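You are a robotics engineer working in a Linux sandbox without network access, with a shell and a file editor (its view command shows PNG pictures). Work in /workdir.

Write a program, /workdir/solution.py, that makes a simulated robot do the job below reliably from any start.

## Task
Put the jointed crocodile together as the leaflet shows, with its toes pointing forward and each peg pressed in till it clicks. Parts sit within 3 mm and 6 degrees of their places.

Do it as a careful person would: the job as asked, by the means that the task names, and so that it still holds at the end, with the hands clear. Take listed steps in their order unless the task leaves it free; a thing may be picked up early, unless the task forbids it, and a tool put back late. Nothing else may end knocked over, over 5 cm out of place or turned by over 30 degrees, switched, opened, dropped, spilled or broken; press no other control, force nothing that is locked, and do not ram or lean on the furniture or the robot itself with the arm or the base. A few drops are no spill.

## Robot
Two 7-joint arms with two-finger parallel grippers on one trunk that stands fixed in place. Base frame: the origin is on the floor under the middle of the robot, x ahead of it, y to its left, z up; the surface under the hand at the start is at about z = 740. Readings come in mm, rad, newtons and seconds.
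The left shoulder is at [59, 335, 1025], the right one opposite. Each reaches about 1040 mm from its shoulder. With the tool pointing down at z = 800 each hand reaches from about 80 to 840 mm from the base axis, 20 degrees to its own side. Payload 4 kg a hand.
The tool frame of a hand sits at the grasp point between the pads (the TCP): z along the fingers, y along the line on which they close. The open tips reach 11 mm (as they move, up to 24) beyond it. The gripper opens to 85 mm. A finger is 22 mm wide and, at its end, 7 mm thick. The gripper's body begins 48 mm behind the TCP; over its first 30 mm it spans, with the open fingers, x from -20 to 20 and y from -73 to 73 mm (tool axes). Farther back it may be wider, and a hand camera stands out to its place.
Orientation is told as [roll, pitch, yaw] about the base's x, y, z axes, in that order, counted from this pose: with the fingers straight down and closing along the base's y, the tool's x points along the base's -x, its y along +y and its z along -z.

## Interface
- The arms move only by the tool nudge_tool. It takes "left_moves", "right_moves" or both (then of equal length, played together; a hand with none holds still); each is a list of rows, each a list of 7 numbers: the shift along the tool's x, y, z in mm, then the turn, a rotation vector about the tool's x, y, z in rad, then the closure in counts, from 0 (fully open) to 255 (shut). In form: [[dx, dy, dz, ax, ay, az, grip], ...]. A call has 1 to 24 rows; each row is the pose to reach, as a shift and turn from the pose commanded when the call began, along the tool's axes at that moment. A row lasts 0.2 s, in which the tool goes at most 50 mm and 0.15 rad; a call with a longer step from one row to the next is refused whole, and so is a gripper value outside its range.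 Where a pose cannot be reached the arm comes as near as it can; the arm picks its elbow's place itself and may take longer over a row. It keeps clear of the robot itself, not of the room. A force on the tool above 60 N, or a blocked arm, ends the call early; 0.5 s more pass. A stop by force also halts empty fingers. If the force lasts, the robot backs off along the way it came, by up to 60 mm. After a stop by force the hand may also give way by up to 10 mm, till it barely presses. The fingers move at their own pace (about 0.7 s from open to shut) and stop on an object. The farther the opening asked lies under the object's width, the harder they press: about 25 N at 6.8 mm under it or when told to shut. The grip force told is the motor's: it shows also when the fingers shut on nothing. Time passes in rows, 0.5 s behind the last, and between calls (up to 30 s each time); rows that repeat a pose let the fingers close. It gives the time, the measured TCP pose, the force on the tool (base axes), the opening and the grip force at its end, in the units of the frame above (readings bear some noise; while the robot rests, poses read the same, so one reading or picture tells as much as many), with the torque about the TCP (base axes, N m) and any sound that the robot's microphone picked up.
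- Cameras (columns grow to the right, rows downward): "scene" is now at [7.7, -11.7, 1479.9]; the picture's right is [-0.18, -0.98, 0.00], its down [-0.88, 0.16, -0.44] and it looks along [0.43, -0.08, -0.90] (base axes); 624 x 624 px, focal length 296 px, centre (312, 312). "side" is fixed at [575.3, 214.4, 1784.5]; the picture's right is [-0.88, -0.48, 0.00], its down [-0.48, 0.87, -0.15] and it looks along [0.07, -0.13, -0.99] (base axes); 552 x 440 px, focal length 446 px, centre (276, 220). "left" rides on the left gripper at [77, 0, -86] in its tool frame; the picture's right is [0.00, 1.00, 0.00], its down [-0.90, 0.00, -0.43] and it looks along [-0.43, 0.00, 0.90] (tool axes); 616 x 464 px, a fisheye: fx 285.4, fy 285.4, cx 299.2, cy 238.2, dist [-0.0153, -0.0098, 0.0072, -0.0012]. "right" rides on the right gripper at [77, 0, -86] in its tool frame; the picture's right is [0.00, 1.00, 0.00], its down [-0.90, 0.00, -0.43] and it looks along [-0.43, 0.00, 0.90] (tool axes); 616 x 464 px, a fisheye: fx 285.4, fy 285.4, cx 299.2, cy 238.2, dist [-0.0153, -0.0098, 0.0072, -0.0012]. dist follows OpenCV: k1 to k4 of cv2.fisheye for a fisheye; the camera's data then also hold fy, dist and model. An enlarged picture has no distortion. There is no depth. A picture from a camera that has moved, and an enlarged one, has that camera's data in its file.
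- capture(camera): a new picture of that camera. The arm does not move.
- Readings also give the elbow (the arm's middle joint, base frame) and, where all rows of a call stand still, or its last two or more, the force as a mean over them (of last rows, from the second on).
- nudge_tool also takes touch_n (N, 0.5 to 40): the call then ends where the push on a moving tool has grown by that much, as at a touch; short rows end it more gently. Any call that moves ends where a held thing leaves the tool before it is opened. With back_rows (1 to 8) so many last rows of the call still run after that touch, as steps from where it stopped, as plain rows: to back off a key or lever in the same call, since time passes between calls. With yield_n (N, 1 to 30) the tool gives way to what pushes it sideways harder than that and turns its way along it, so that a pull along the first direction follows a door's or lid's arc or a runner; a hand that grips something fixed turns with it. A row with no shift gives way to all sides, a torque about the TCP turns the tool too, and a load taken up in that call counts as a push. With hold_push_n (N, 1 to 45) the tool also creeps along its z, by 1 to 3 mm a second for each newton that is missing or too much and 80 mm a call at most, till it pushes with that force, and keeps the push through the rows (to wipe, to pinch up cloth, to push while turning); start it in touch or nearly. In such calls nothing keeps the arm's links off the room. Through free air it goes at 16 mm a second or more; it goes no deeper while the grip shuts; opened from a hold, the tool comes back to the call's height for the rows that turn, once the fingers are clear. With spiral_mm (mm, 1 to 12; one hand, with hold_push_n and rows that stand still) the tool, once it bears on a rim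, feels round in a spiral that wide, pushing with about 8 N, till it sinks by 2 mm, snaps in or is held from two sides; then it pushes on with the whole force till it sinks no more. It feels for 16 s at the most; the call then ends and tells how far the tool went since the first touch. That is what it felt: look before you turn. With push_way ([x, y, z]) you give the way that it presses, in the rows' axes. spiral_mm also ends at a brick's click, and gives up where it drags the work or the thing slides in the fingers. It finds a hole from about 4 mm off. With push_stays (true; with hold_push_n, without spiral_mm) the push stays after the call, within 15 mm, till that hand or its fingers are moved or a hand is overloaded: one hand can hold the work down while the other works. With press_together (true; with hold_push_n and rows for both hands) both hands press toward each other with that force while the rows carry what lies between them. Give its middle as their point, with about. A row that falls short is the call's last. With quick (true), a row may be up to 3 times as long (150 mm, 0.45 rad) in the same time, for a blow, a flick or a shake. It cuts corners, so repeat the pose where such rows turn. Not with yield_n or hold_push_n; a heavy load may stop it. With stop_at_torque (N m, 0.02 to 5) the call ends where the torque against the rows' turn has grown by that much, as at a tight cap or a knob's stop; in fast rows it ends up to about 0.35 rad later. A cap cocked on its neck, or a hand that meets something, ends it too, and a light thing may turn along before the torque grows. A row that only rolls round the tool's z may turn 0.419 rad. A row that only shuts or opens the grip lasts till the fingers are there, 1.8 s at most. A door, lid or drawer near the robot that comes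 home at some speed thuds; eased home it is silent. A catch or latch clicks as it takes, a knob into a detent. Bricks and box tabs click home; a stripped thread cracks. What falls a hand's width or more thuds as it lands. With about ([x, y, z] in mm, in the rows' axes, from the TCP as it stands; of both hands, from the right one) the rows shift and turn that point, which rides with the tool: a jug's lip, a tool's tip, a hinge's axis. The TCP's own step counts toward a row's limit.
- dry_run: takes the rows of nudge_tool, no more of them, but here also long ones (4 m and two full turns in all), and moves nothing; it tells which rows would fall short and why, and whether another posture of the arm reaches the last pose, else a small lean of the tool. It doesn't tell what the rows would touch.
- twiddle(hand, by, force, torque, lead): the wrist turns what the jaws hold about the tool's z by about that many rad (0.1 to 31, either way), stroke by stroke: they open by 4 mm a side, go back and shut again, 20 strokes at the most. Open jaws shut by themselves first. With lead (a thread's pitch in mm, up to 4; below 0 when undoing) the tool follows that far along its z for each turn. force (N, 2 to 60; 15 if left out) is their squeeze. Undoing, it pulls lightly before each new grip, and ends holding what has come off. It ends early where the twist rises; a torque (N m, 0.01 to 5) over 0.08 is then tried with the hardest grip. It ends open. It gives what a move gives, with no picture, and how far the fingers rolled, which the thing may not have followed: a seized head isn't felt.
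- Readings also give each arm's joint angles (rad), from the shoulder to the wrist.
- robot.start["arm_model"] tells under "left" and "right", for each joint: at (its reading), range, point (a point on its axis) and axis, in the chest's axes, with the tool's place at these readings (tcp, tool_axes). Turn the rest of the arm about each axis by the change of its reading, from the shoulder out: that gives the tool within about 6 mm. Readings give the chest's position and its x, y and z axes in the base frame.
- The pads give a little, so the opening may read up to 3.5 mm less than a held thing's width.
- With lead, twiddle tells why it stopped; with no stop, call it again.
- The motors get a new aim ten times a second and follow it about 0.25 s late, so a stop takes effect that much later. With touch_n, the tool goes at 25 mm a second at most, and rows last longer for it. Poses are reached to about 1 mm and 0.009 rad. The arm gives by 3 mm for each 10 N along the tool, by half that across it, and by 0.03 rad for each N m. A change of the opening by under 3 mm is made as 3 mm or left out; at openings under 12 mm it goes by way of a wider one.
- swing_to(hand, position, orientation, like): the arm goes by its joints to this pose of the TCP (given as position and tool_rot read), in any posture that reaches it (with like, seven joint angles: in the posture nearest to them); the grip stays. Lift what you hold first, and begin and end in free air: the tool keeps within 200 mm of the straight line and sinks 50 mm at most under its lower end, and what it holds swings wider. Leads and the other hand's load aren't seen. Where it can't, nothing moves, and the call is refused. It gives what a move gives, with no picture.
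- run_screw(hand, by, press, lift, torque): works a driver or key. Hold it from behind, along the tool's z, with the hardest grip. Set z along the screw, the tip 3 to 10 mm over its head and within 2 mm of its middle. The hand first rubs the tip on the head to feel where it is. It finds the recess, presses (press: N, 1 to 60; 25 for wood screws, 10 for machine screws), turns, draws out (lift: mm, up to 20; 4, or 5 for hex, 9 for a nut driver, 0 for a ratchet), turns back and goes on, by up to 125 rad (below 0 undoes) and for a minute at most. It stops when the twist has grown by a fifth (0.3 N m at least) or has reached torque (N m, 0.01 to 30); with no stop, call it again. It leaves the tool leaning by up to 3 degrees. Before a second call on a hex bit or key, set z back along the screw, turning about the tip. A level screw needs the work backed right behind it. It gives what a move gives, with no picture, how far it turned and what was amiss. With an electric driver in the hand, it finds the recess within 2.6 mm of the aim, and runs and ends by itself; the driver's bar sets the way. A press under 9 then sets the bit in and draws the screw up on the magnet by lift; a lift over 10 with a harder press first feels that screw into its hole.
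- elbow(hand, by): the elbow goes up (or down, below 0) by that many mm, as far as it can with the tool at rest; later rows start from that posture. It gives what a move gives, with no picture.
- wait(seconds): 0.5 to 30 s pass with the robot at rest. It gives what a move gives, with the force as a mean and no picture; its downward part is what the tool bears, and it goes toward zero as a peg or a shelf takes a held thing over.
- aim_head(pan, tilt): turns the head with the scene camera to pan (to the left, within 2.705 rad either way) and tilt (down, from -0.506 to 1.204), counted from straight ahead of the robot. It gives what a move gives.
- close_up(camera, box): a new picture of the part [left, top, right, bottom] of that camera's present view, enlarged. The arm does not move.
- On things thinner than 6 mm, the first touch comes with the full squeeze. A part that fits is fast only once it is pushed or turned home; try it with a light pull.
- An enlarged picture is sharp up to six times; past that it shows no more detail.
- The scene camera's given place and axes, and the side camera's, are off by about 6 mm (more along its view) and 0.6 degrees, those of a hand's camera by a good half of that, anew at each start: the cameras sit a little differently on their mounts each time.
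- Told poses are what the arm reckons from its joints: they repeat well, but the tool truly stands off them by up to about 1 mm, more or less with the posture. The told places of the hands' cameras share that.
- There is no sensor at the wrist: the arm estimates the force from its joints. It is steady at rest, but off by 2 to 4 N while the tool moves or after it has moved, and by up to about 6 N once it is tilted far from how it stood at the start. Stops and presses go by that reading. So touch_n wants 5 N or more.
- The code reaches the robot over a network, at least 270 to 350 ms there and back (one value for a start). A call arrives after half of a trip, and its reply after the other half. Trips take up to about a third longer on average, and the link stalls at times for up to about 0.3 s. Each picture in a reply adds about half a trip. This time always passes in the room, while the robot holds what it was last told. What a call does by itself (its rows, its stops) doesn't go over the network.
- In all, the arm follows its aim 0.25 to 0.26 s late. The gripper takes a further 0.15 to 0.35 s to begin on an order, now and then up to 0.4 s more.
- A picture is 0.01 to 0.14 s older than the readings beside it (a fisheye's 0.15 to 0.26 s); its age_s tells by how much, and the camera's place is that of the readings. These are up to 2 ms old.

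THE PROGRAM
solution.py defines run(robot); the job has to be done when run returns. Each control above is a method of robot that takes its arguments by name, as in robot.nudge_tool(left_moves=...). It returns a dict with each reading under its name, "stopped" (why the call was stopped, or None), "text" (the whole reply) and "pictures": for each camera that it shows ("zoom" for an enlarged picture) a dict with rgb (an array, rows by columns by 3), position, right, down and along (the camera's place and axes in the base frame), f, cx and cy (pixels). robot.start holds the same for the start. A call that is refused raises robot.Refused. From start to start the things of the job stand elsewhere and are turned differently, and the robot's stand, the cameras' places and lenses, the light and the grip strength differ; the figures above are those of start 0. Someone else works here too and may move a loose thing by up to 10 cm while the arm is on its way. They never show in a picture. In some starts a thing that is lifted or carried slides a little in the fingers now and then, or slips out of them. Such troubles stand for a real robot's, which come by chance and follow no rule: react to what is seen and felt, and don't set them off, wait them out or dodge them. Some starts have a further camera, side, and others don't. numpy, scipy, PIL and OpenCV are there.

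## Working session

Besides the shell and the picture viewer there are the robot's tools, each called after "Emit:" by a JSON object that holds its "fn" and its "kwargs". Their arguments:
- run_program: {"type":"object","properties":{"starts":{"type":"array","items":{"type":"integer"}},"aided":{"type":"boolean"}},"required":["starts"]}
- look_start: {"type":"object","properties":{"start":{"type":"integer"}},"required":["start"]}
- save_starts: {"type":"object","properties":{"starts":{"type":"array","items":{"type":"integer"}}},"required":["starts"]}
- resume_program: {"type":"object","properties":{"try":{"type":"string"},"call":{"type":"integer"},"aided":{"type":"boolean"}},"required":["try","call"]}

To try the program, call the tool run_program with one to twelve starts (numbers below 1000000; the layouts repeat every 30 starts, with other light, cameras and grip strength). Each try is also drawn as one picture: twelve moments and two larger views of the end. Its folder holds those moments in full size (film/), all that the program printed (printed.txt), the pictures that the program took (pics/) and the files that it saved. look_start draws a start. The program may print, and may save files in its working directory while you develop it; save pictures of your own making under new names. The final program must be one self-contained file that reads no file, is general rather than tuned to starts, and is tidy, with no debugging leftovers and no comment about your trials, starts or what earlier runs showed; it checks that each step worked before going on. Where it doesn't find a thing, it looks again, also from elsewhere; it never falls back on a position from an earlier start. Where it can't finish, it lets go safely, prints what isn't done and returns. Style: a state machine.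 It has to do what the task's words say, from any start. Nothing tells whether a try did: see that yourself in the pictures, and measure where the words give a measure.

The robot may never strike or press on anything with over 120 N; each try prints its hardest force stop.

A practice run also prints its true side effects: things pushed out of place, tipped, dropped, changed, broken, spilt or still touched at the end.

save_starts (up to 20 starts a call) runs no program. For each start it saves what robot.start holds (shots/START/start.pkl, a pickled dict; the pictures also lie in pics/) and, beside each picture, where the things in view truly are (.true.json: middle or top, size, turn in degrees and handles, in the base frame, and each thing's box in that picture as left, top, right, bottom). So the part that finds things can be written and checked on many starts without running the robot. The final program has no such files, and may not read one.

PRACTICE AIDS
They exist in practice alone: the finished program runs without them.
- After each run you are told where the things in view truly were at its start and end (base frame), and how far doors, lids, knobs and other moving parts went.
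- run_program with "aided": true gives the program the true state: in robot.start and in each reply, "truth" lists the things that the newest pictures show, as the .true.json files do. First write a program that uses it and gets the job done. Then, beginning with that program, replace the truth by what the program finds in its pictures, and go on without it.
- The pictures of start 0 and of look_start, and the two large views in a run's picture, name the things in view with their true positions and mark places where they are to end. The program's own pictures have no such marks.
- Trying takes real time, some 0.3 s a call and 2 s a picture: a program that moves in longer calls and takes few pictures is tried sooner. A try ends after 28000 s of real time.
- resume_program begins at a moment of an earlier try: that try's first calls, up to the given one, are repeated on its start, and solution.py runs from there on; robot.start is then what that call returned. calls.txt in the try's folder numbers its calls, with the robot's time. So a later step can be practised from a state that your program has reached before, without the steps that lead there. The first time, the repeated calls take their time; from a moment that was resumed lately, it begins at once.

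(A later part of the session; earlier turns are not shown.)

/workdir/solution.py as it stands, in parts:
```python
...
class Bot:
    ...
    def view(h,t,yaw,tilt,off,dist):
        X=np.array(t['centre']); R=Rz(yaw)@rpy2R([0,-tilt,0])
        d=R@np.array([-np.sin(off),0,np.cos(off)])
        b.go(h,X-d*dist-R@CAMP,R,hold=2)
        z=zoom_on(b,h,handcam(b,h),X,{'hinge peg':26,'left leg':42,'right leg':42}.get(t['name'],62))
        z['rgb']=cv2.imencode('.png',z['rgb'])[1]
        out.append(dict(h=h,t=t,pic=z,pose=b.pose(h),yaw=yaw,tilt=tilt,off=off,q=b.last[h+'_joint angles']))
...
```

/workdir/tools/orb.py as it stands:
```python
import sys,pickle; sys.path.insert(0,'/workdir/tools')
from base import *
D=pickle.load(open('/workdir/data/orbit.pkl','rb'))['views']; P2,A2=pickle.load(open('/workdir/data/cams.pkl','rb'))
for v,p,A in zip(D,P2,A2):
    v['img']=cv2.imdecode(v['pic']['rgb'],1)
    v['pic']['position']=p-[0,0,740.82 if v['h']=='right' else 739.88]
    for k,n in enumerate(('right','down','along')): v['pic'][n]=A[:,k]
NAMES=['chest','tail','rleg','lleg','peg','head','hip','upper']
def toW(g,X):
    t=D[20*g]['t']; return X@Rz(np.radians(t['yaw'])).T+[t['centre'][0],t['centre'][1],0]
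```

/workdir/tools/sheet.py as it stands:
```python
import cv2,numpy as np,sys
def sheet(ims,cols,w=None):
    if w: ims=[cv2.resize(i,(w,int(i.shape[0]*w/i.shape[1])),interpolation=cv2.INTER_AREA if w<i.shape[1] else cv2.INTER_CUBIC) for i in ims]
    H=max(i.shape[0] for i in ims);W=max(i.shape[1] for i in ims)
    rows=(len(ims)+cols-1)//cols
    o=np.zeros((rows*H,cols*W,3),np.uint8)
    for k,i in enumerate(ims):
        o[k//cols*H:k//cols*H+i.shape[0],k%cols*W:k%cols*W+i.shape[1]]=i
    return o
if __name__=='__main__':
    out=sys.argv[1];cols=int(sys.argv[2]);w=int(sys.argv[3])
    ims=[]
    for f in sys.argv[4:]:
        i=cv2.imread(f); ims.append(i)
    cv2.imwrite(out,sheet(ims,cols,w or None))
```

View /workdir/view/a.png

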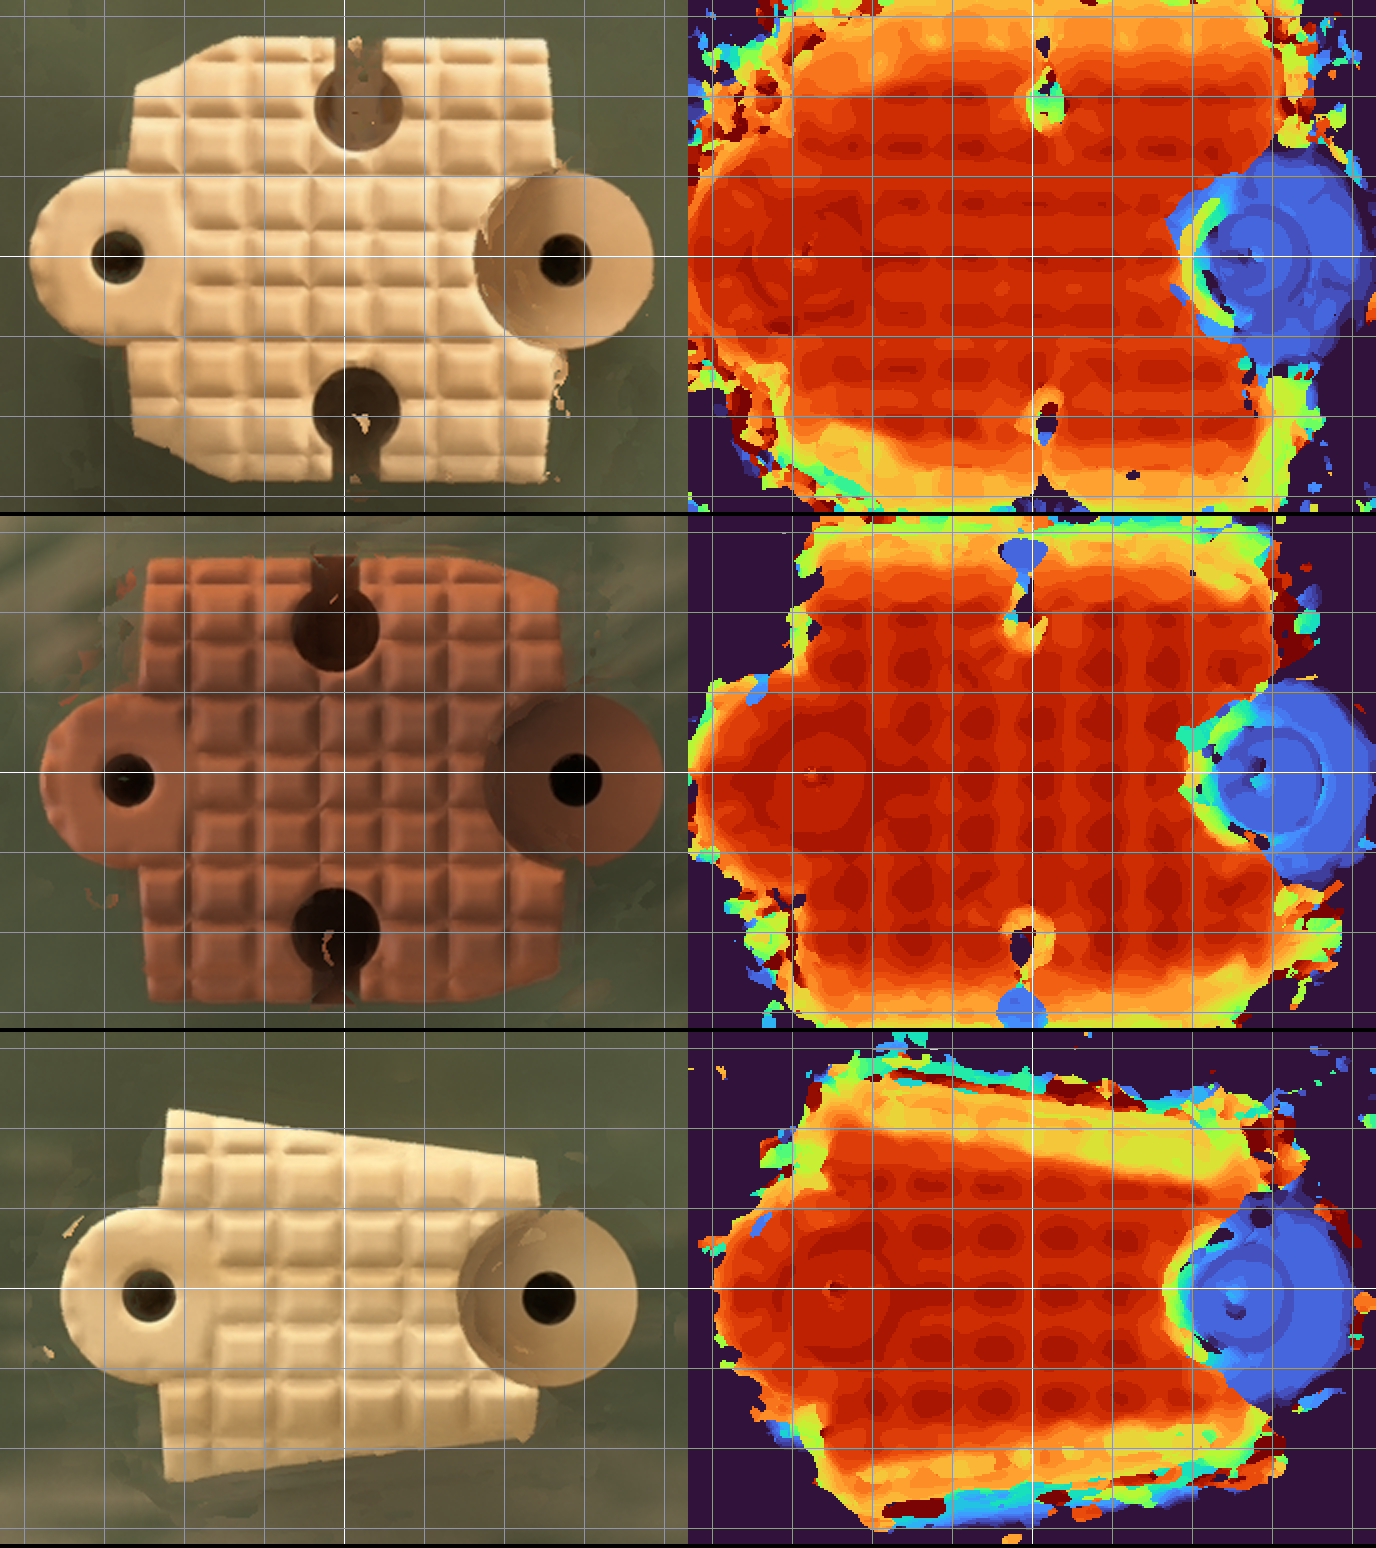

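View /workdir/view/b.png

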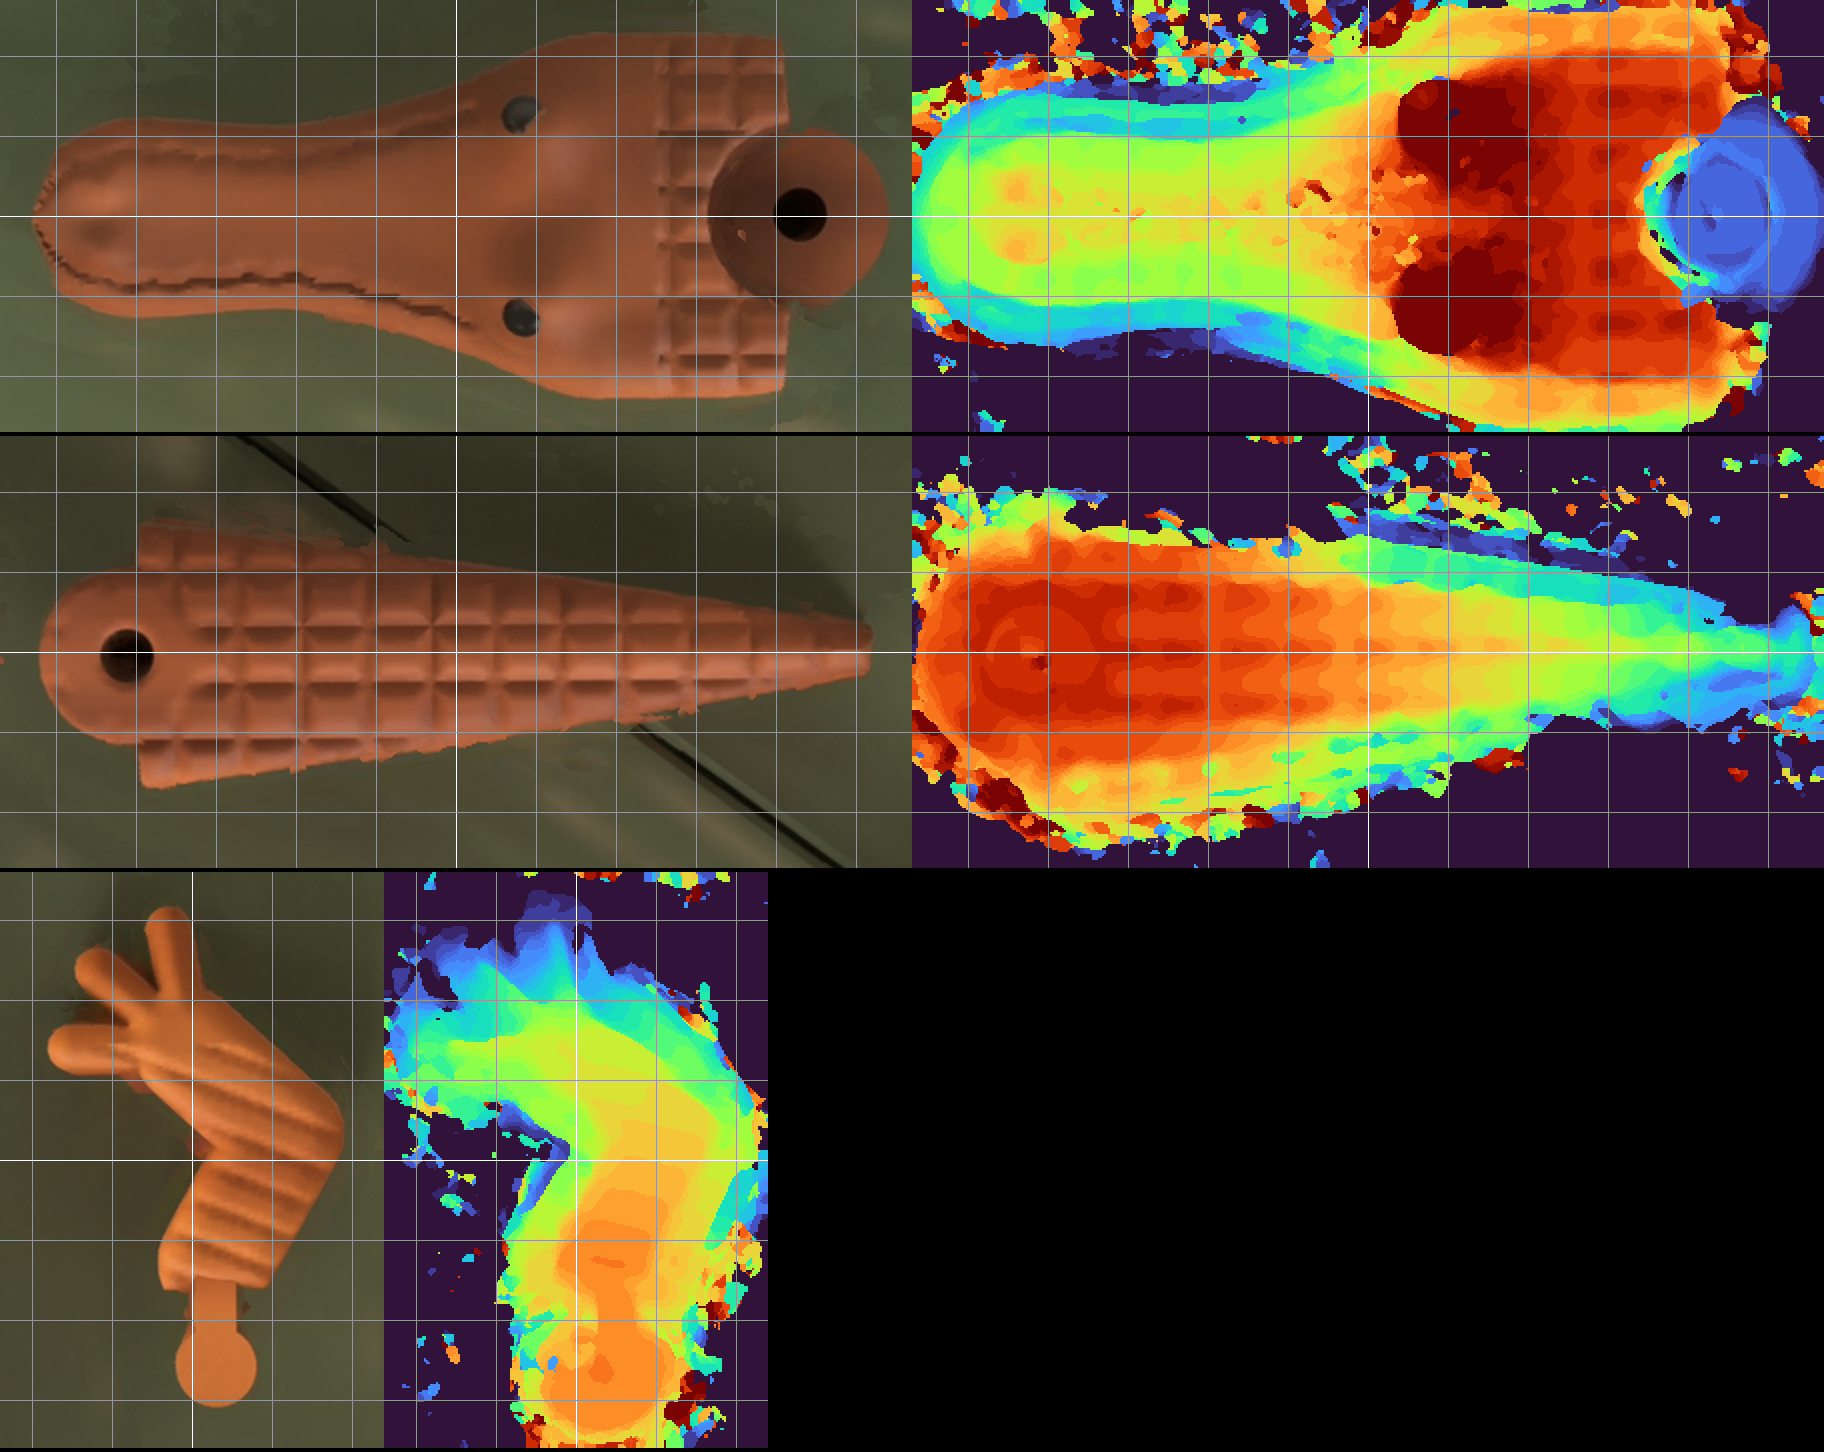

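```bash
cd /workdir
mkdir -p src; cat > src/10_geometry.py <<'E'
import cv2
import numpy as np
from scipy.spatial import ConvexHull
from scipy.spatial.transform import Rotation

# ---------------------------------------------------------------------------
# Poses: 4 x 4 matrices, lengths in mm
# ---------------------------------------------------------------------------


def pose(position=(0, 0, 0), turn=(0, 0, 0)):
    """The pose with this position and rotation (a matrix or a rotation vector)."""
    turn = np.asarray(turn, float)
    result = np.eye(4)
    result[:3, :3] = turn if turn.ndim == 2 else Rotation.from_rotvec(turn).as_matrix()
    result[:3, 3] = position
    return result


def flat(x, y, z, yaw):
    return pose((x, y, z), (0, 0, yaw))


def inverse(frame):
    back = frame[:3, :3].T
    return pose(-back @ frame[:3, 3], back)


def apply(frame, points):
    return np.asarray(points, float) @ frame[:3, :3].T + frame[:3, 3]


def turn_of(frame):
    return Rotation.from_matrix(frame[:3, :3]).as_rotvec()


def yaw_of(frame):
    return np.arctan2(frame[1, 0], frame[0, 0])


def wrap(angle):
    return (angle + np.pi) % (2 * np.pi) - np.pi


def length(vector):
    return np.linalg.norm(vector, axis=-1)


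def unit(vector):
    return vector / np.maximum(length(vector), 1e-9)[..., None]


E
cat > src/20_shapes.py <<'E'
# ---------------------------------------------------------------------------
# The parts' shapes. Each is a union of convex solids. A part's x runs toward
# the tail and its z up; its origin lies on the table under its front hole (the
# head's only hole, a leg's knob). A peg's origin is under its head.
# ---------------------------------------------------------------------------


def circle(x, y, z, radius, count):
    angles = np.arange(count) * 2 * np.pi / count
    return np.c_[x + radius * np.cos(angles), y + radius * np.sin(angles), np.full(count, z)]


def posts(bottom, *rows):
    """The corners of a solid spanned by upright posts (x, y, top[, radius])."""
    tops = np.vstack([circle(*row, 32) if len(row) == 4 else [row] for row in rows])
    return np.vstack([tops, tops * [1, 1, 0] + [0, 0, bottom]])


def mirrored(corners):
    return corners * [1, -1, 1]


def whole(corners):
    return np.vstack([corners, mirrored(corners)])


def turned(*profile):
    """The corners of a solid of revolution with this profile of (z, radius)."""
    return np.vstack([circle(0, 0, z, radius, 32) for z, radius in profile])


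class Shape:
    """Convex solids, and the rims of the holes in them as (x, y, z, radius)."""

    def __init__(self, wood, solids, holes=()):
        self.wood = wood
        self.solids = solids
        self.holes = holes
        self.faces = [np.unique(ConvexHull(solid).equations.round(5), axis=0) for solid in solids]
        self.corners = np.vstack(solids)
        self.middle = (self.corners.min(0) + self.corners.max(0)) / 2
        self.radius = length(self.corners - self.middle).max()

    def depth(self, eye, rays):
        """How far along each ray the shape begins; infinite where the ray misses it."""
        nearest = np.full(len(rays), np.inf)
        close = length(np.cross(rays, self.middle - eye)) < self.radius
        if close.any():
            for faces in self.faces:
                slope = rays[close] @ faces[:, :3].T
                reach = -(faces[:, :3] @ eye + faces[:, 3]) / np.where(slope == 0, 1e-12, slope)
                enter = np.where(slope < 0, reach, -np.inf).max(1)
                leave = np.where(slope < 0, np.inf, reach).min(1)
                hit = (enter < leave) & (leave > 0)
                nearest[close] = np.minimum(nearest[close], np.where(hit, enter, np.inf))
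        return nearest


class Thing:
    """A shape at a pose."""

    def __init__(self, kind, frame, shape=None):
        self.kind = kind
        self.frame = frame
        self.shape = shape or SHAPES[kind]

    @property
    def middle(self):
        return apply(self.frame, self.shape.middle)

    def at(self, frame):
        return Thing(self.kind, frame, self.shape)

    def depth(self, eye, rays):
        return self.shape.depth(apply(inverse(self.frame), eye), rays @ self.frame[:3, :3])


E
cat > src/30_fit.py <<'E'
# ---------------------------------------------------------------------------
# Measuring a known thing: its outline is laid on the edges in a picture
# ---------------------------------------------------------------------------


class View:
    """An enlarged (pinhole) picture and the pose of its camera."""

    def __init__(self, picture, frame, blockers=()):
        self.image = picture["rgb"].astype(np.float32)
        self.frame = frame
        self.eye = frame[:3, 3]
        self.focal = picture["f"]
        self.centre = np.array([picture["cx"], picture["cy"]]) - 0.5
        self.size = np.array(self.image.shape[1::-1])
        self.blockers = list(blockers)

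    def project(self, points):
        local = (points - self.eye) @ self.frame[:3, :3]
        return self.centre + self.focal * local[..., :2] / np.maximum(local[..., 2:], 1)

    def rays(self, pixels):
        local = (pixels - self.centre) / self.focal
        return unit(np.concatenate([local, np.ones_like(local[..., :1])], -1)) @ self.frame[:3, :3].T

    def holds(self, pixels, margin=0):
        return ((pixels >= margin) & (pixels <= self.size - 1 - margin)).all(-1)

    def sample(self, pixels):
        return cv2.remap(self.image, pixels.astype(np.float32), None, cv2.INTER_LINEAR,
                         borderMode=cv2.BORDER_REPLICATE)

    def scale(self, point):
        """Pixels per mm at a point."""
        return self.focal / max((point - self.eye) @ self.frame[:3, 2], 1)

    def mask(self, things):
        result = np.zeros(self.image.shape[:2], np.uint8)
        for thing in things:
            fill(result, [self.project(apply(thing.frame, solid)) for solid in thing.shape.solids])
        return result > 0


def fill(image, clouds):
    """Paints the convex hull of each cloud of pixels."""
    for cloud in clouds:
        hull = cv2.convexHull(np.clip(cloud * 16, -1e6, 1e6).round().astype(np.int32))
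        cv2.fillConvexPoly(image, hull, 1, shift=4)


def rim(view, thing, solid, spacing):
    """Points along a solid's silhouette, with their outward normals in the picture."""
    pixels = view.project(apply(thing.frame, solid))
    first = cv2.convexHull(pixels.astype(np.float32), returnPoints=False)[:, 0]
    second = np.roll(first, -1)
    steps = pixels[second] - pixels[first]
    ends = np.cumsum(length(steps))
    marks = np.arange(spacing / 2, ends[-1], spacing)
    edge = np.searchsorted(ends, marks)
    share = ((ends[edge] - marks) / length(steps)[edge])[:, None]
    points = solid[first[edge]] * share + solid[second[edge]] * (1 - share)
    return points, unit(steps[edge])[:, ::-1] * [1, -1]


def nearest(view, things, pixels):
    """For each pixel, the depth and index of the first of these things on its ray."""
    rays = view.rays(pixels)
    depths = np.array([thing.depth(view.eye, rays) for thing in things] + [np.full(len(rays), 1e6)])
    return depths.min(0), depths.argmin(0)


TABLE, HOLE = -1, -2


def outline(view, thing, others):
    """The visible outline: its points on the thing, their normals in the picture,
    and what lies beyond each (an index into others, TABLE or HOLE)."""
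    scale = view.scale(thing.middle)
    spacing = max(3.0, scale * min(1.2, thing.shape.radius / 25))
    rims = [rim(view, thing, solid, spacing) for solid in thing.shape.solids]
    points, normals = (np.vstack(column) for column in zip(*rims))
    pixels = view.project(apply(thing.frame, points))
    keep = view.holds(pixels, 4)
    for gap in (0.1, 1.0):
        keep[keep] = np.isinf(thing.depth(view.eye, view.rays(pixels[keep] + normals[keep] * gap * scale)))
    points, normals, pixels = points[keep], normals[keep], pixels[keep]
    distance = length(apply(thing.frame, points) - view.eye)
    inner, _ = nearest(view, others, pixels - normals * scale)
    outer, beyond = nearest(view, others, pixels + normals * scale)
    _, hider = nearest(view, view.blockers, pixels + normals * scale)
    alike = np.array([other.shape.wood == thing.shape.wood for other in others] + [False])
    keep = (inner > distance - 1) & (outer > distance - 1) & ~alike[beyond] & (hider == len(view.blockers))
    found = [(points[keep], normals[keep], np.where(beyond == len(others), TABLE, beyond)[keep])]
    for x, y, z, radius in thing.shape.holes:
        ring = circle(x, y, z, radius, 20)
        spots = apply(thing.frame, ring)
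        pixels = view.project(spots)
        along = unit(np.roll(pixels, -1, 0) - np.roll(pixels, 1, 0))
        inward = along[:, ::-1] * [1, -1]
        inward *= np.sign(((pixels.mean(0) - pixels) * inward).sum(1))[:, None]
        front, _ = nearest(view, [thing] + others + view.blockers, pixels)
        keep = view.holds(pixels, 4) & (front > length(spots - view.eye) - 3)
        found.append((ring[keep], inward[keep], np.full(keep.sum(), HOLE)))
    return tuple(np.concatenate(column) for column in zip(*found))


def median_colour(pixels):
    pixels = pixels.reshape(-1, 3)
    return np.median(pixels, 0) if len(pixels) else np.zeros(3)


def contrast(inside, outside):
    """Colour weights that tell two colours apart whatever their shading; the step comes to 1."""
    spread = 64 * np.eye(3) + 0.03 * (np.outer(inside, inside) + np.outer(outside, outside))
    weights = np.linalg.solve(spread, inside - outside)
    return weights / max(weights @ (inside - outside), 0.3)


class Edges:
    """Where a thing's outline is seen: for each of its points, a plane through the camera."""

    def __init__(self, view, thing, others, reach):
        points, normals, beyond = outline(view, thing, others)
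        self.view = view
        self.expected = len(points)
        self.points, self.planes = points, np.zeros((0, 3))
        if not len(points):
            return
        scale = view.scale(thing.middle)
        pixels = view.project(apply(thing.frame, points))
        span = int(np.ceil(reach * scale)) + 1
        offsets = np.arange(-span - 4, span + 5)
        along = normals[:, ::-1] * [1, -1]
        lines = pixels[:, None] + normals[:, None] * offsets[:, None]
        profiles = np.mean([view.sample(lines + along[:, None] * side) for side in (-2, -1, 0, 1, 2)], 0)
        inside = median_colour(view.image[view.mask([thing]) & ~view.mask(view.blockers)])
        signal = np.zeros(profiles.shape[:2], np.float32)
        for kind in np.unique(beyond):
            rows = beyond == kind
            if kind == HOLE:
                weights = inside / (0.7 * inside @ inside + 1)
            else:
                weights = contrast(inside, median_colour(profiles[rows, -3:]))
            signal[rows] = profiles[rows] @ weights
        drop = cv2.filter2D(signal, -1, np.array([[0.1, 0.3, 0.35, 0, -0.35, -0.3, -0.1]], np.float32))
        drop, offsets = drop[:, 3:-3], offsets[3:-3]
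        peak = (drop[:, 1:-1] >= drop[:, :-2]) & (drop[:, 1:-1] > drop[:, 2:])
        merit = peak * drop[:, 1:-1] / (1 + 0.7 * (offsets[1:-1] / span) ** 2)
        rows, best = np.arange(len(drop)), merit.argmax(1) + 1
        before, top, after = (drop[rows, best + step] for step in (-1, 0, 1))
        shift = offsets[best] + 0.5 * (before - after) / np.minimum(before - 2 * top + after, -1e-6)
        seen = merit.max(1) > 0.1
        spots = (pixels + normals * shift[:, None])[seen]
        self.points = points[seen]
        planes = unit(np.cross(view.rays(spots + along[seen]), view.rays(spots)))
        self.planes = planes @ view.frame[:3, :3]

    def misses(self, frame, camera=None):
        """How far (mm) each point lies off its plane, with the thing at this pose."""
        camera = self.view.frame if camera is None else camera
        return (apply(inverse(camera) @ frame, self.points) * self.planes).sum(1)


E
cat > tools/model0.py <<'E'
# (mirror mode, bottom, posts)  mode: 0 single, 1 whole (symmetric), 2 both sides as separate solids
UP=lambda: (1,10.3,[[0,0,22,11],[0,0,24,8],[12,11,22.5]])
LOW=lambda x: (0,0,[[x,0,10,11]])
M={
'chest':[UP(),LOW(56),(1,0,[[11.5,26.1,20],[14.4,27.7,20],[44.5,27.7,20],[11.5,18,23.5],[44.5,18,23.5]]),
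  (2,0,[[1.2,11.3,23.5],[2.2,21.4,21],[14.4,27.7,20],[53.4,27.7,20],[54.7,11.5,23.5],[54,20,23],[1.9,18,23]])],
'hip':[UP(),LOW(56),(1,0,[[11.5,27.7,20],[42,27.7,20],[44.5,27,20],[11.5,18,23.5],[44.5,18,23.5]]),
  (2,0,[[1.3,11.3,23.5],[2.6,27.7,20],[42,27.7,20],[53.5,24.3,21],[54.7,11.5,23.5],[54.2,19,23],[2,20,23]])],
'upper':[UP(),LOW(50),(1,0,[[11.5,22,18],[38.5,18.5,18],[11.5,14,23.5],[38.5,12,23.5]]),
  (2,0,[[1.3,11.3,23.5],[2.3,23.3,18],[48.3,17.3,17],[48.8,11.6,22.5],[1.8,17,22.5]])],
'tail':[UP(),(1,0,[[11.5,15.2,17],[93,3,10],[11.5,8,23.5],[93,1,14.5]]),
  (2,0,[[1.3,11.3,22],[2,16.6,18],[20,13.9,16.5],[20,9,21]])],
'head':[LOW(0),(1,0,[[-96,0.5,13],[-93.7,7,13],[-88.8,11.3,13],[-83,12.3,13],[-66,11.4,13],[-90,5,18],[-66,7,18]]),
  (1,0,[[-66,11.4,13],[-58,12.1,13.5],[-66,7,18],[-58,7.5,18]]),
  (1,0,[[-58,12.1,13.5],[-48,14.9,15],[-58,7.5,18],[-48,10,20]]),
  (1,0,[[-48,14.9,15],[-32.5,21.5,18],[-26,22.8,19.5],[-11.5,22.7,19.5],[-34,13,25.5],[-11.5,16,23.5]]),
  (2,0,[[-14,22.7,19.5],[-2.2,21.8,19.5],[-1.3,11.5,23],[-14,11.5,23.5],[-1.8,17,22.5]])],
'rleg':[(0,10,[[0,0,21,5]]),(1,10,[[0,2.7,21],[11,2.7,21]]),
  (0,0,[[-6.2,9.8,17.5],[-7,13,17.5],[-6.5,15.9,17.5],[-0.2,26.6,16.5],[6.5,9.8,17.5],[9.3,28.8,16,7],[0,12,21,2],[9,28.5,19.5,3.5]]),
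  (0,0,[[9.3,28.8,16,7],[-0.2,26.6,16.5],[-9.5,36.8,15],[-0.6,47,14],[9,28.5,19.5,3.5],[-4.5,41.5,18,2.5]]),
  (0,0,[[-17.2,40,14,3],[-5,40.5,15.5,3],[-17.2,40,16,1.3]]),
  (0,0,[[-13.8,49.6,12.5,3],[-5,41.5,15.5,3],[-13.8,49.6,14.5,1.3]]),
  (0,0,[[-5,54.6,11.5,3],[-3,42,15,3],[-5,54.6,13.5,1.3]])],
}
M['rleg'][1]=(0,10,[[-2.7,0,21],[2.7,0,21],[-2.7,11,21],[2.7,11,21]])
HOLES={'chest':[(0,0,24,3.3),(56,0,10,3.3),(30,19,22.8,5.5),(30,-19,22.8,5.5)],'hip':[(0,0,24,3.3),(56,0,10,3.3),(26,19,22.8,5.5),(26,-19,22.8,5.5)],
'upper':[(0,0,24,3.3),(50,0,10,3.3)],'tail':[(0,0,24,3.3)],'head':[(0,0,10,3.3)],'rleg':[]}
ORG={'chest':(-28.25,-.1,-.3),'hip':(-27,-1,0),'upper':(-24.4,-.9,-.4),'tail':(-41.1,-.5,.3),'head':(43,.2,.1),'rleg':(3,-25.8,1),'lleg':(3,25.8,0)}
E
cat > tools/fitmodel.py <<'E'
from orb import *
from model0 import *
from sheet import sheet
from scipy.optimize import least_squares
import copy
for f in('10_geometry','20_shapes','30_fit'): exec(open(f'src/{f}.py').read())
def solids_of(m):
    out=[]
    for mode,b,rows in m:
        c=posts(b,*rows)
        out+=[c] if mode==0 else [whole(c)] if mode==1 else [c,mirrored(c)]
    return out
def mkview(v):
    p=dict(v['pic']); p['rgb']=v['img']; p['cx']+=.5; p['cy']+=.5
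    return View(p,pose(p['position'],np.stack([p[k] for k in('right','down','along')],1)))
def pack(m): return np.array([v for mode,b,rows in m for v in [b]+[x for r in rows for x in r]],float)
def unpack(m,x):
    it=iter(x); return [(mode,next(it),[[next(it) for _ in r] for r in rows]) for mode,b,rows in m]
def sig(m):
    o=[]
    for mode,b,rows in m:
        o.append(1e-3 if b==0 else .5)
        for r in rows:
            fixed=len(r)==4 and r[1]==0 and r[3]>4
            o+=([1e-3,1e-3] if fixed else [.25,.25])+[1.]+([.15] if len(r)==4 else [])
    return np.array(o)
def draw(view,thing,others=()):
    im=view.image.astype(np.uint8)[...,::-1].copy()
    P,N,B=outline(view,thing,list(others))
    for u in view.project(apply(thing.frame,P)): cv2.circle(im,tuple((u*16).astype(int)),14,(255,255,0),-1,cv2.LINE_AA,4)
    return im
if __name__=='__main__':
  OUT={};ims=[]
  for name in M:
    groups=[NAMES.index(name)]+([3] if name=='rleg' else [])
    m=M[name]; x0=pack(m); x=x0.copy(); s=sig(m); holes=np.array(HOLES[name],float).reshape(-1,4)
    F=[]
    for g in groups:
        t=D[20*g]['t']; o=ORG[NAMES[g]]
        F.append(flat(*t['centre'][:2],0,np.radians(t['yaw']))@flat(o[0],o[1],0,np.radians(o[2])))
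    views=[[mkview(v) for v in D[20*g:20*g+20]] for g in groups]
    # vertices are linear in the parameters
    V0=np.vstack(solids_of(m)); JV=np.stack([np.vstack(solids_of(unpack(m,x0+np.eye(len(x))[k])))-V0 for k in range(len(x))],-1)
    for it,reach in enumerate((2,1.5,1,.8,.6,.6)):
        S=solids_of(unpack(m,x)); V=np.vstack(S); rows=[];res=[];hr=[]
        for gi,g in enumerate(groups):
            sg=np.array([1,-1,1]) if g==3 else np.ones(3)
            sh=Shape('w',[c*sg for c in S],holes); th=Thing(name,F[gi],sh)
            for j,vw in enumerate(views[gi]):
                E=Edges(vw,th,[],reach); r=E.misses(th.frame)
                n=E.planes@vw.frame[:3,:3].T@th.frame[:3,:3]
                # recover the two vertices of each sample
                A=[];B=[];off=0
                for c in sh.solids:
                    h=cv2.convexHull(vw.project(apply(th.frame,c)).astype(np.float32),returnPoints=False)[:,0]+off; A+=list(h);B+=list(np.roll(h,-1)); off+=len(c)
                A=np.array(A);B=np.array(B);Vs=V*sg; d=Vs[B]-Vs[A]
                tt=np.clip(((E.points[:,None]-Vs[A])*d).sum(-1)/np.maximum((d*d).sum(-1),1e-9),0,1)
                dist=length(Vs[A]+tt[...,None]*d-E.points[:,None]); k=dist.argmin(1); tk=tt[np.arange(len(k)),k]; on=dist.min(1)<1e-3
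                J=np.einsum('ni,nik->nk',n*sg,JV[A[k]]*(1-tk)[:,None,None]+JV[B[k]]*tk[:,None,None])*on[:,None]
                Jh=np.zeros((len(r),len(holes),4))
                for i in np.where(~on)[0]:
                    hh=length(holes[:,:2]-E.points[i,:2]).argmin(); Jh[i,hh,:3]=n[i]; Jh[i,hh,3]=n[i,:2]@unit(E.points[i,:2]-holes[hh,:2])
                Jp=np.zeros((len(r),len(groups),4)); Jp[:,gi,:3]=n; Jp[:,gi,3]=np.cross(E.points,n)[:,2]
                w=np.ones(len(r))*(.4 if j>16 else 1)
                rows.append(np.c_[J,Jh.reshape(len(r),-1),Jp.reshape(len(r),-1),w]); res.append(r)
        J=np.vstack(rows); w0=J[:,-1]; J=J[:,:-1]; r=np.concatenate(res)
        pri=np.r_[1/s**2,np.tile([1e6,1e6,4,25],len(holes)),np.tile([1e-3,1e-3,100,1e-3],len(groups))]
        if it==0: pri[:-4*len(groups)]=1e7
        e0=np.r_[x-x0,(holes-np.array(HOLES[name]).reshape(-1,4)).ravel(),np.zeros(4*len(groups))]; d=np.zeros(len(pri))
        for _ in range(8):
            w=w0/(1+((r+J@d)/(reach*.3))**2)**2/.3**2/4
            d=-np.linalg.solve(J.T@(J*w[:,None])+np.diag(pri),J.T@(w*r)+pri*e0)
        x+=d[:len(x)]; holes+=d[len(x):len(x)+holes.size].reshape(-1,4)
        for gi,p in enumerate(d[-4*len(groups):].reshape(-1,4)): F[gi]=F[gi]@flat(*p)
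    print(name,np.percentile(abs(r),[50,75,90]).round(2),[f[2,3].round(2) for f in F],holes.round(2).tolist())
    OUT[name]=unpack(m,x.round(1).tolist())
    for q in OUT[name]: print('    ',q)
    th=Thing(name,F[0],Shape('w',solids_of(OUT[name]),holes)); ims+=[draw(views[0][j],th)[70:550,50:570] for j in(2,6)]
    OUT[name+'_F']=F
  pickle.dump(OUT,open('data/model.pkl','wb')); cv2.imwrite('view/a.png',sheet(ims,4))
E
time python3 tools/fitmodel.py
```

```text
chest [0.08 0.17 0.36] [np.float64(0.04)] [[0.0, 0.0, 23.34, 3.3], [56.0, 0.0, 9.85, 3.29], [30.0, 19.0, 22.89, 5.52], [30.0, -19.0, 22.88, 5.51]]
     (1, 10.2, [[-0.0, -0.0, 22.6, 11.1], [-0.0, -0.0, 24.2, 8.0], [12.0, 11.0, 22.5]])
     (0, 0.0, [[56.0, 0.0, 10.0, 11.0]])
     (1, -0.0, [[11.5, 26.2, 20.7], [14.4, 27.9, 19.4], [44.5, 27.9, 19.4], [11.5, 18.0, 23.5], [44.5, 18.0, 23.5]])
     (2, 0.0, [[1.3, 11.3, 23.4], [2.1, 21.7, 20.6], [14.2, 27.9, 19.1], [53.4, 27.9, 19.6], [54.6, 11.5, 23.0], [54.0, 20.0, 23.2], [1.9, 18.0, 22.8]])
hip [0.07 0.16 0.29] [np.float64(0.38)] [[0.0, -0.0, 23.25, 3.3], [56.0, -0.0, 9.77, 3.29], [26.0, 19.0, 22.78, 5.51], [26.0, -19.0, 22.89, 5.5]]
     (1, 10.2, [[-0.0, 0.0, 22.5, 11.0], [0.0, -0.0, 24.0, 8.0], [12.0, 11.0, 22.5]])
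     (0, 0.0, [[56.0, -0.0, 9.8, 11.0]])
     (1, 0.0, [[11.5, 27.9, 19.5], [42.0, 27.9, 18.8], [44.5, 27.0, 20.6], [11.5, 18.0, 23.5], [44.5, 18.0, 23.5]])
     (2, 0.0, [[1.4, 11.3, 22.7], [2.6, 27.9, 19.4], [42.1, 27.9, 18.8], [53.6, 24.5, 20.0], [54.7, 11.5, 23.0], [54.1, 19.0, 22.8], [2.0, 20.0, 23.1]])
upper [0.05 0.15 0.3 ] [np.float64(0.45)] [[0.0, 0.0, 23.11, 3.3], [50.0, -0.0, 9.59, 3.28]]
     (1, 10.0, [[-0.0, -0.0, 22.3, 11.1], [-0.0, -0.0, 24.3, 8.0], [12.0, 11.0, 22.5]])
     (0, 0.0, [[50.0, -0.0, 9.6, 11.1]])
     (1, 0.0, [[11.5, 21.9, 18.5], [38.5, 18.5, 17.9], [11.5, 14.0, 23.6], [38.5, 12.0, 23.8]])
     (2, 0.0, [[1.3, 11.3, 23.1], [2.1, 23.3, 18.6], [48.3, 17.2, 17.4], [48.7, 11.6, 22.6], [1.7, 17.0, 22.7]])
tail [0.12 0.25 0.41] [np.float64(-0.15)] [[0.0, -0.0, 23.18, 3.29]]
     (1, 10.1, [[-0.0, -0.0, 22.4, 11.0], [0.0, -0.0, 23.9, 8.0], [12.0, 11.0, 22.5]])
     (1, -0.0, [[11.6, 15.7, 19.6], [93.0, 3.5, 10.3], [11.5, 8.0, 23.8], [92.9, 1.0, 14.4]])
     (2, -0.0, [[1.3, 11.4, 22.7], [1.8, 16.8, 18.8], [20.0, 14.1, 16.8], [20.0, 9.0, 21.0]])
head [0.08 0.2  0.35] [np.float64(0.22)] [[0.0, 0.0, 9.88, 3.3]]
     (0, 0.0, [[0.0, 0.0, 9.9, 11.0]])
     (1, -0.0, [[-96.2, 0.6, 14.8], [-94.1, 7.3, 14.5], [-88.9, 11.4, 13.6], [-83.0, 12.5, 13.0], [-66.0, 11.4, 12.8], [-90.0, 5.0, 18.1], [-66.0, 7.0, 18.0]])
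     (1, -0.0, [[-66.0, 11.4, 12.8], [-58.0, 12.1, 13.4], [-66.0, 7.0, 18.1], [-58.0, 7.5, 18.0]])
     (1, -0.0, [[-58.0, 12.2, 13.3], [-48.0, 15.0, 14.7], [-58.0, 7.5, 18.0], [-48.0, 10.0, 20.5]])
     (1, -0.0, [[-47.9, 14.6, 15.2], [-32.3, 21.2, 17.8], [-26.1, 22.9, 19.5], [-11.5, 22.9, 19.1], [-34.0, 13.0, 26.0], [-11.5, 16.0, 23.6]])
     (2, -0.0, [[-14.0, 22.9, 19.8], [-2.1, 22.1, 19.6], [-1.3, 11.5, 23.2], [-14.0, 11.5, 23.5], [-1.8, 17.0, 22.7]])
rleg [0.07 0.14 0.27] [np.float64(0.23), np.float64(0.12)] []
     (0, 10.7, [[-0.0, -0.0, 20.3, 5.0]])
     (0, 10.7, [[-2.5, -0.0, 20.5], [2.6, -0.0, 20.5], [-2.5, 11.0, 20.2], [2.6, 11.0, 20.3]])
     (0, 0.0, [[-6.3, 9.7, 18.2], [-7.1, 13.0, 18.0], [-6.5, 15.9, 18.0], [-0.3, 26.6, 16.3], [6.5, 9.7, 18.5], [9.4, 28.8, 16.3, 7.0], [-0.0, 12.0, 20.7, 2.0], [9.0, 28.5, 19.6, 3.5]])
     (0, -0.0, [[9.4, 28.9, 15.7, 7.1], [0.1, 26.9, 16.0], [-9.4, 36.9, 15.2], [-0.3, 47.4, 13.4], [9.0, 28.5, 19.2, 3.5], [-4.5, 41.5, 17.7, 2.5]])
     (0, 0.0, [[-17.5, 40.1, 14.5, 2.9], [-5.0, 40.4, 15.8, 3.0], [-17.2, 40.0, 16.4, 1.3]])
     (0, 0.0, [[-13.9, 49.7, 11.1, 2.9], [-5.0, 41.5, 15.3, 3.0], [-13.8, 49.6, 14.2, 1.3]])
     (0, 0.0, [[-5.1, 54.7, 8.9, 2.8], [-3.1, 42.0, 14.1, 2.9], [-5.1, 54.5, 12.1, 1.3]])
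real	0m10.939s
user	0m14.526s
sys	0m0.723s
```

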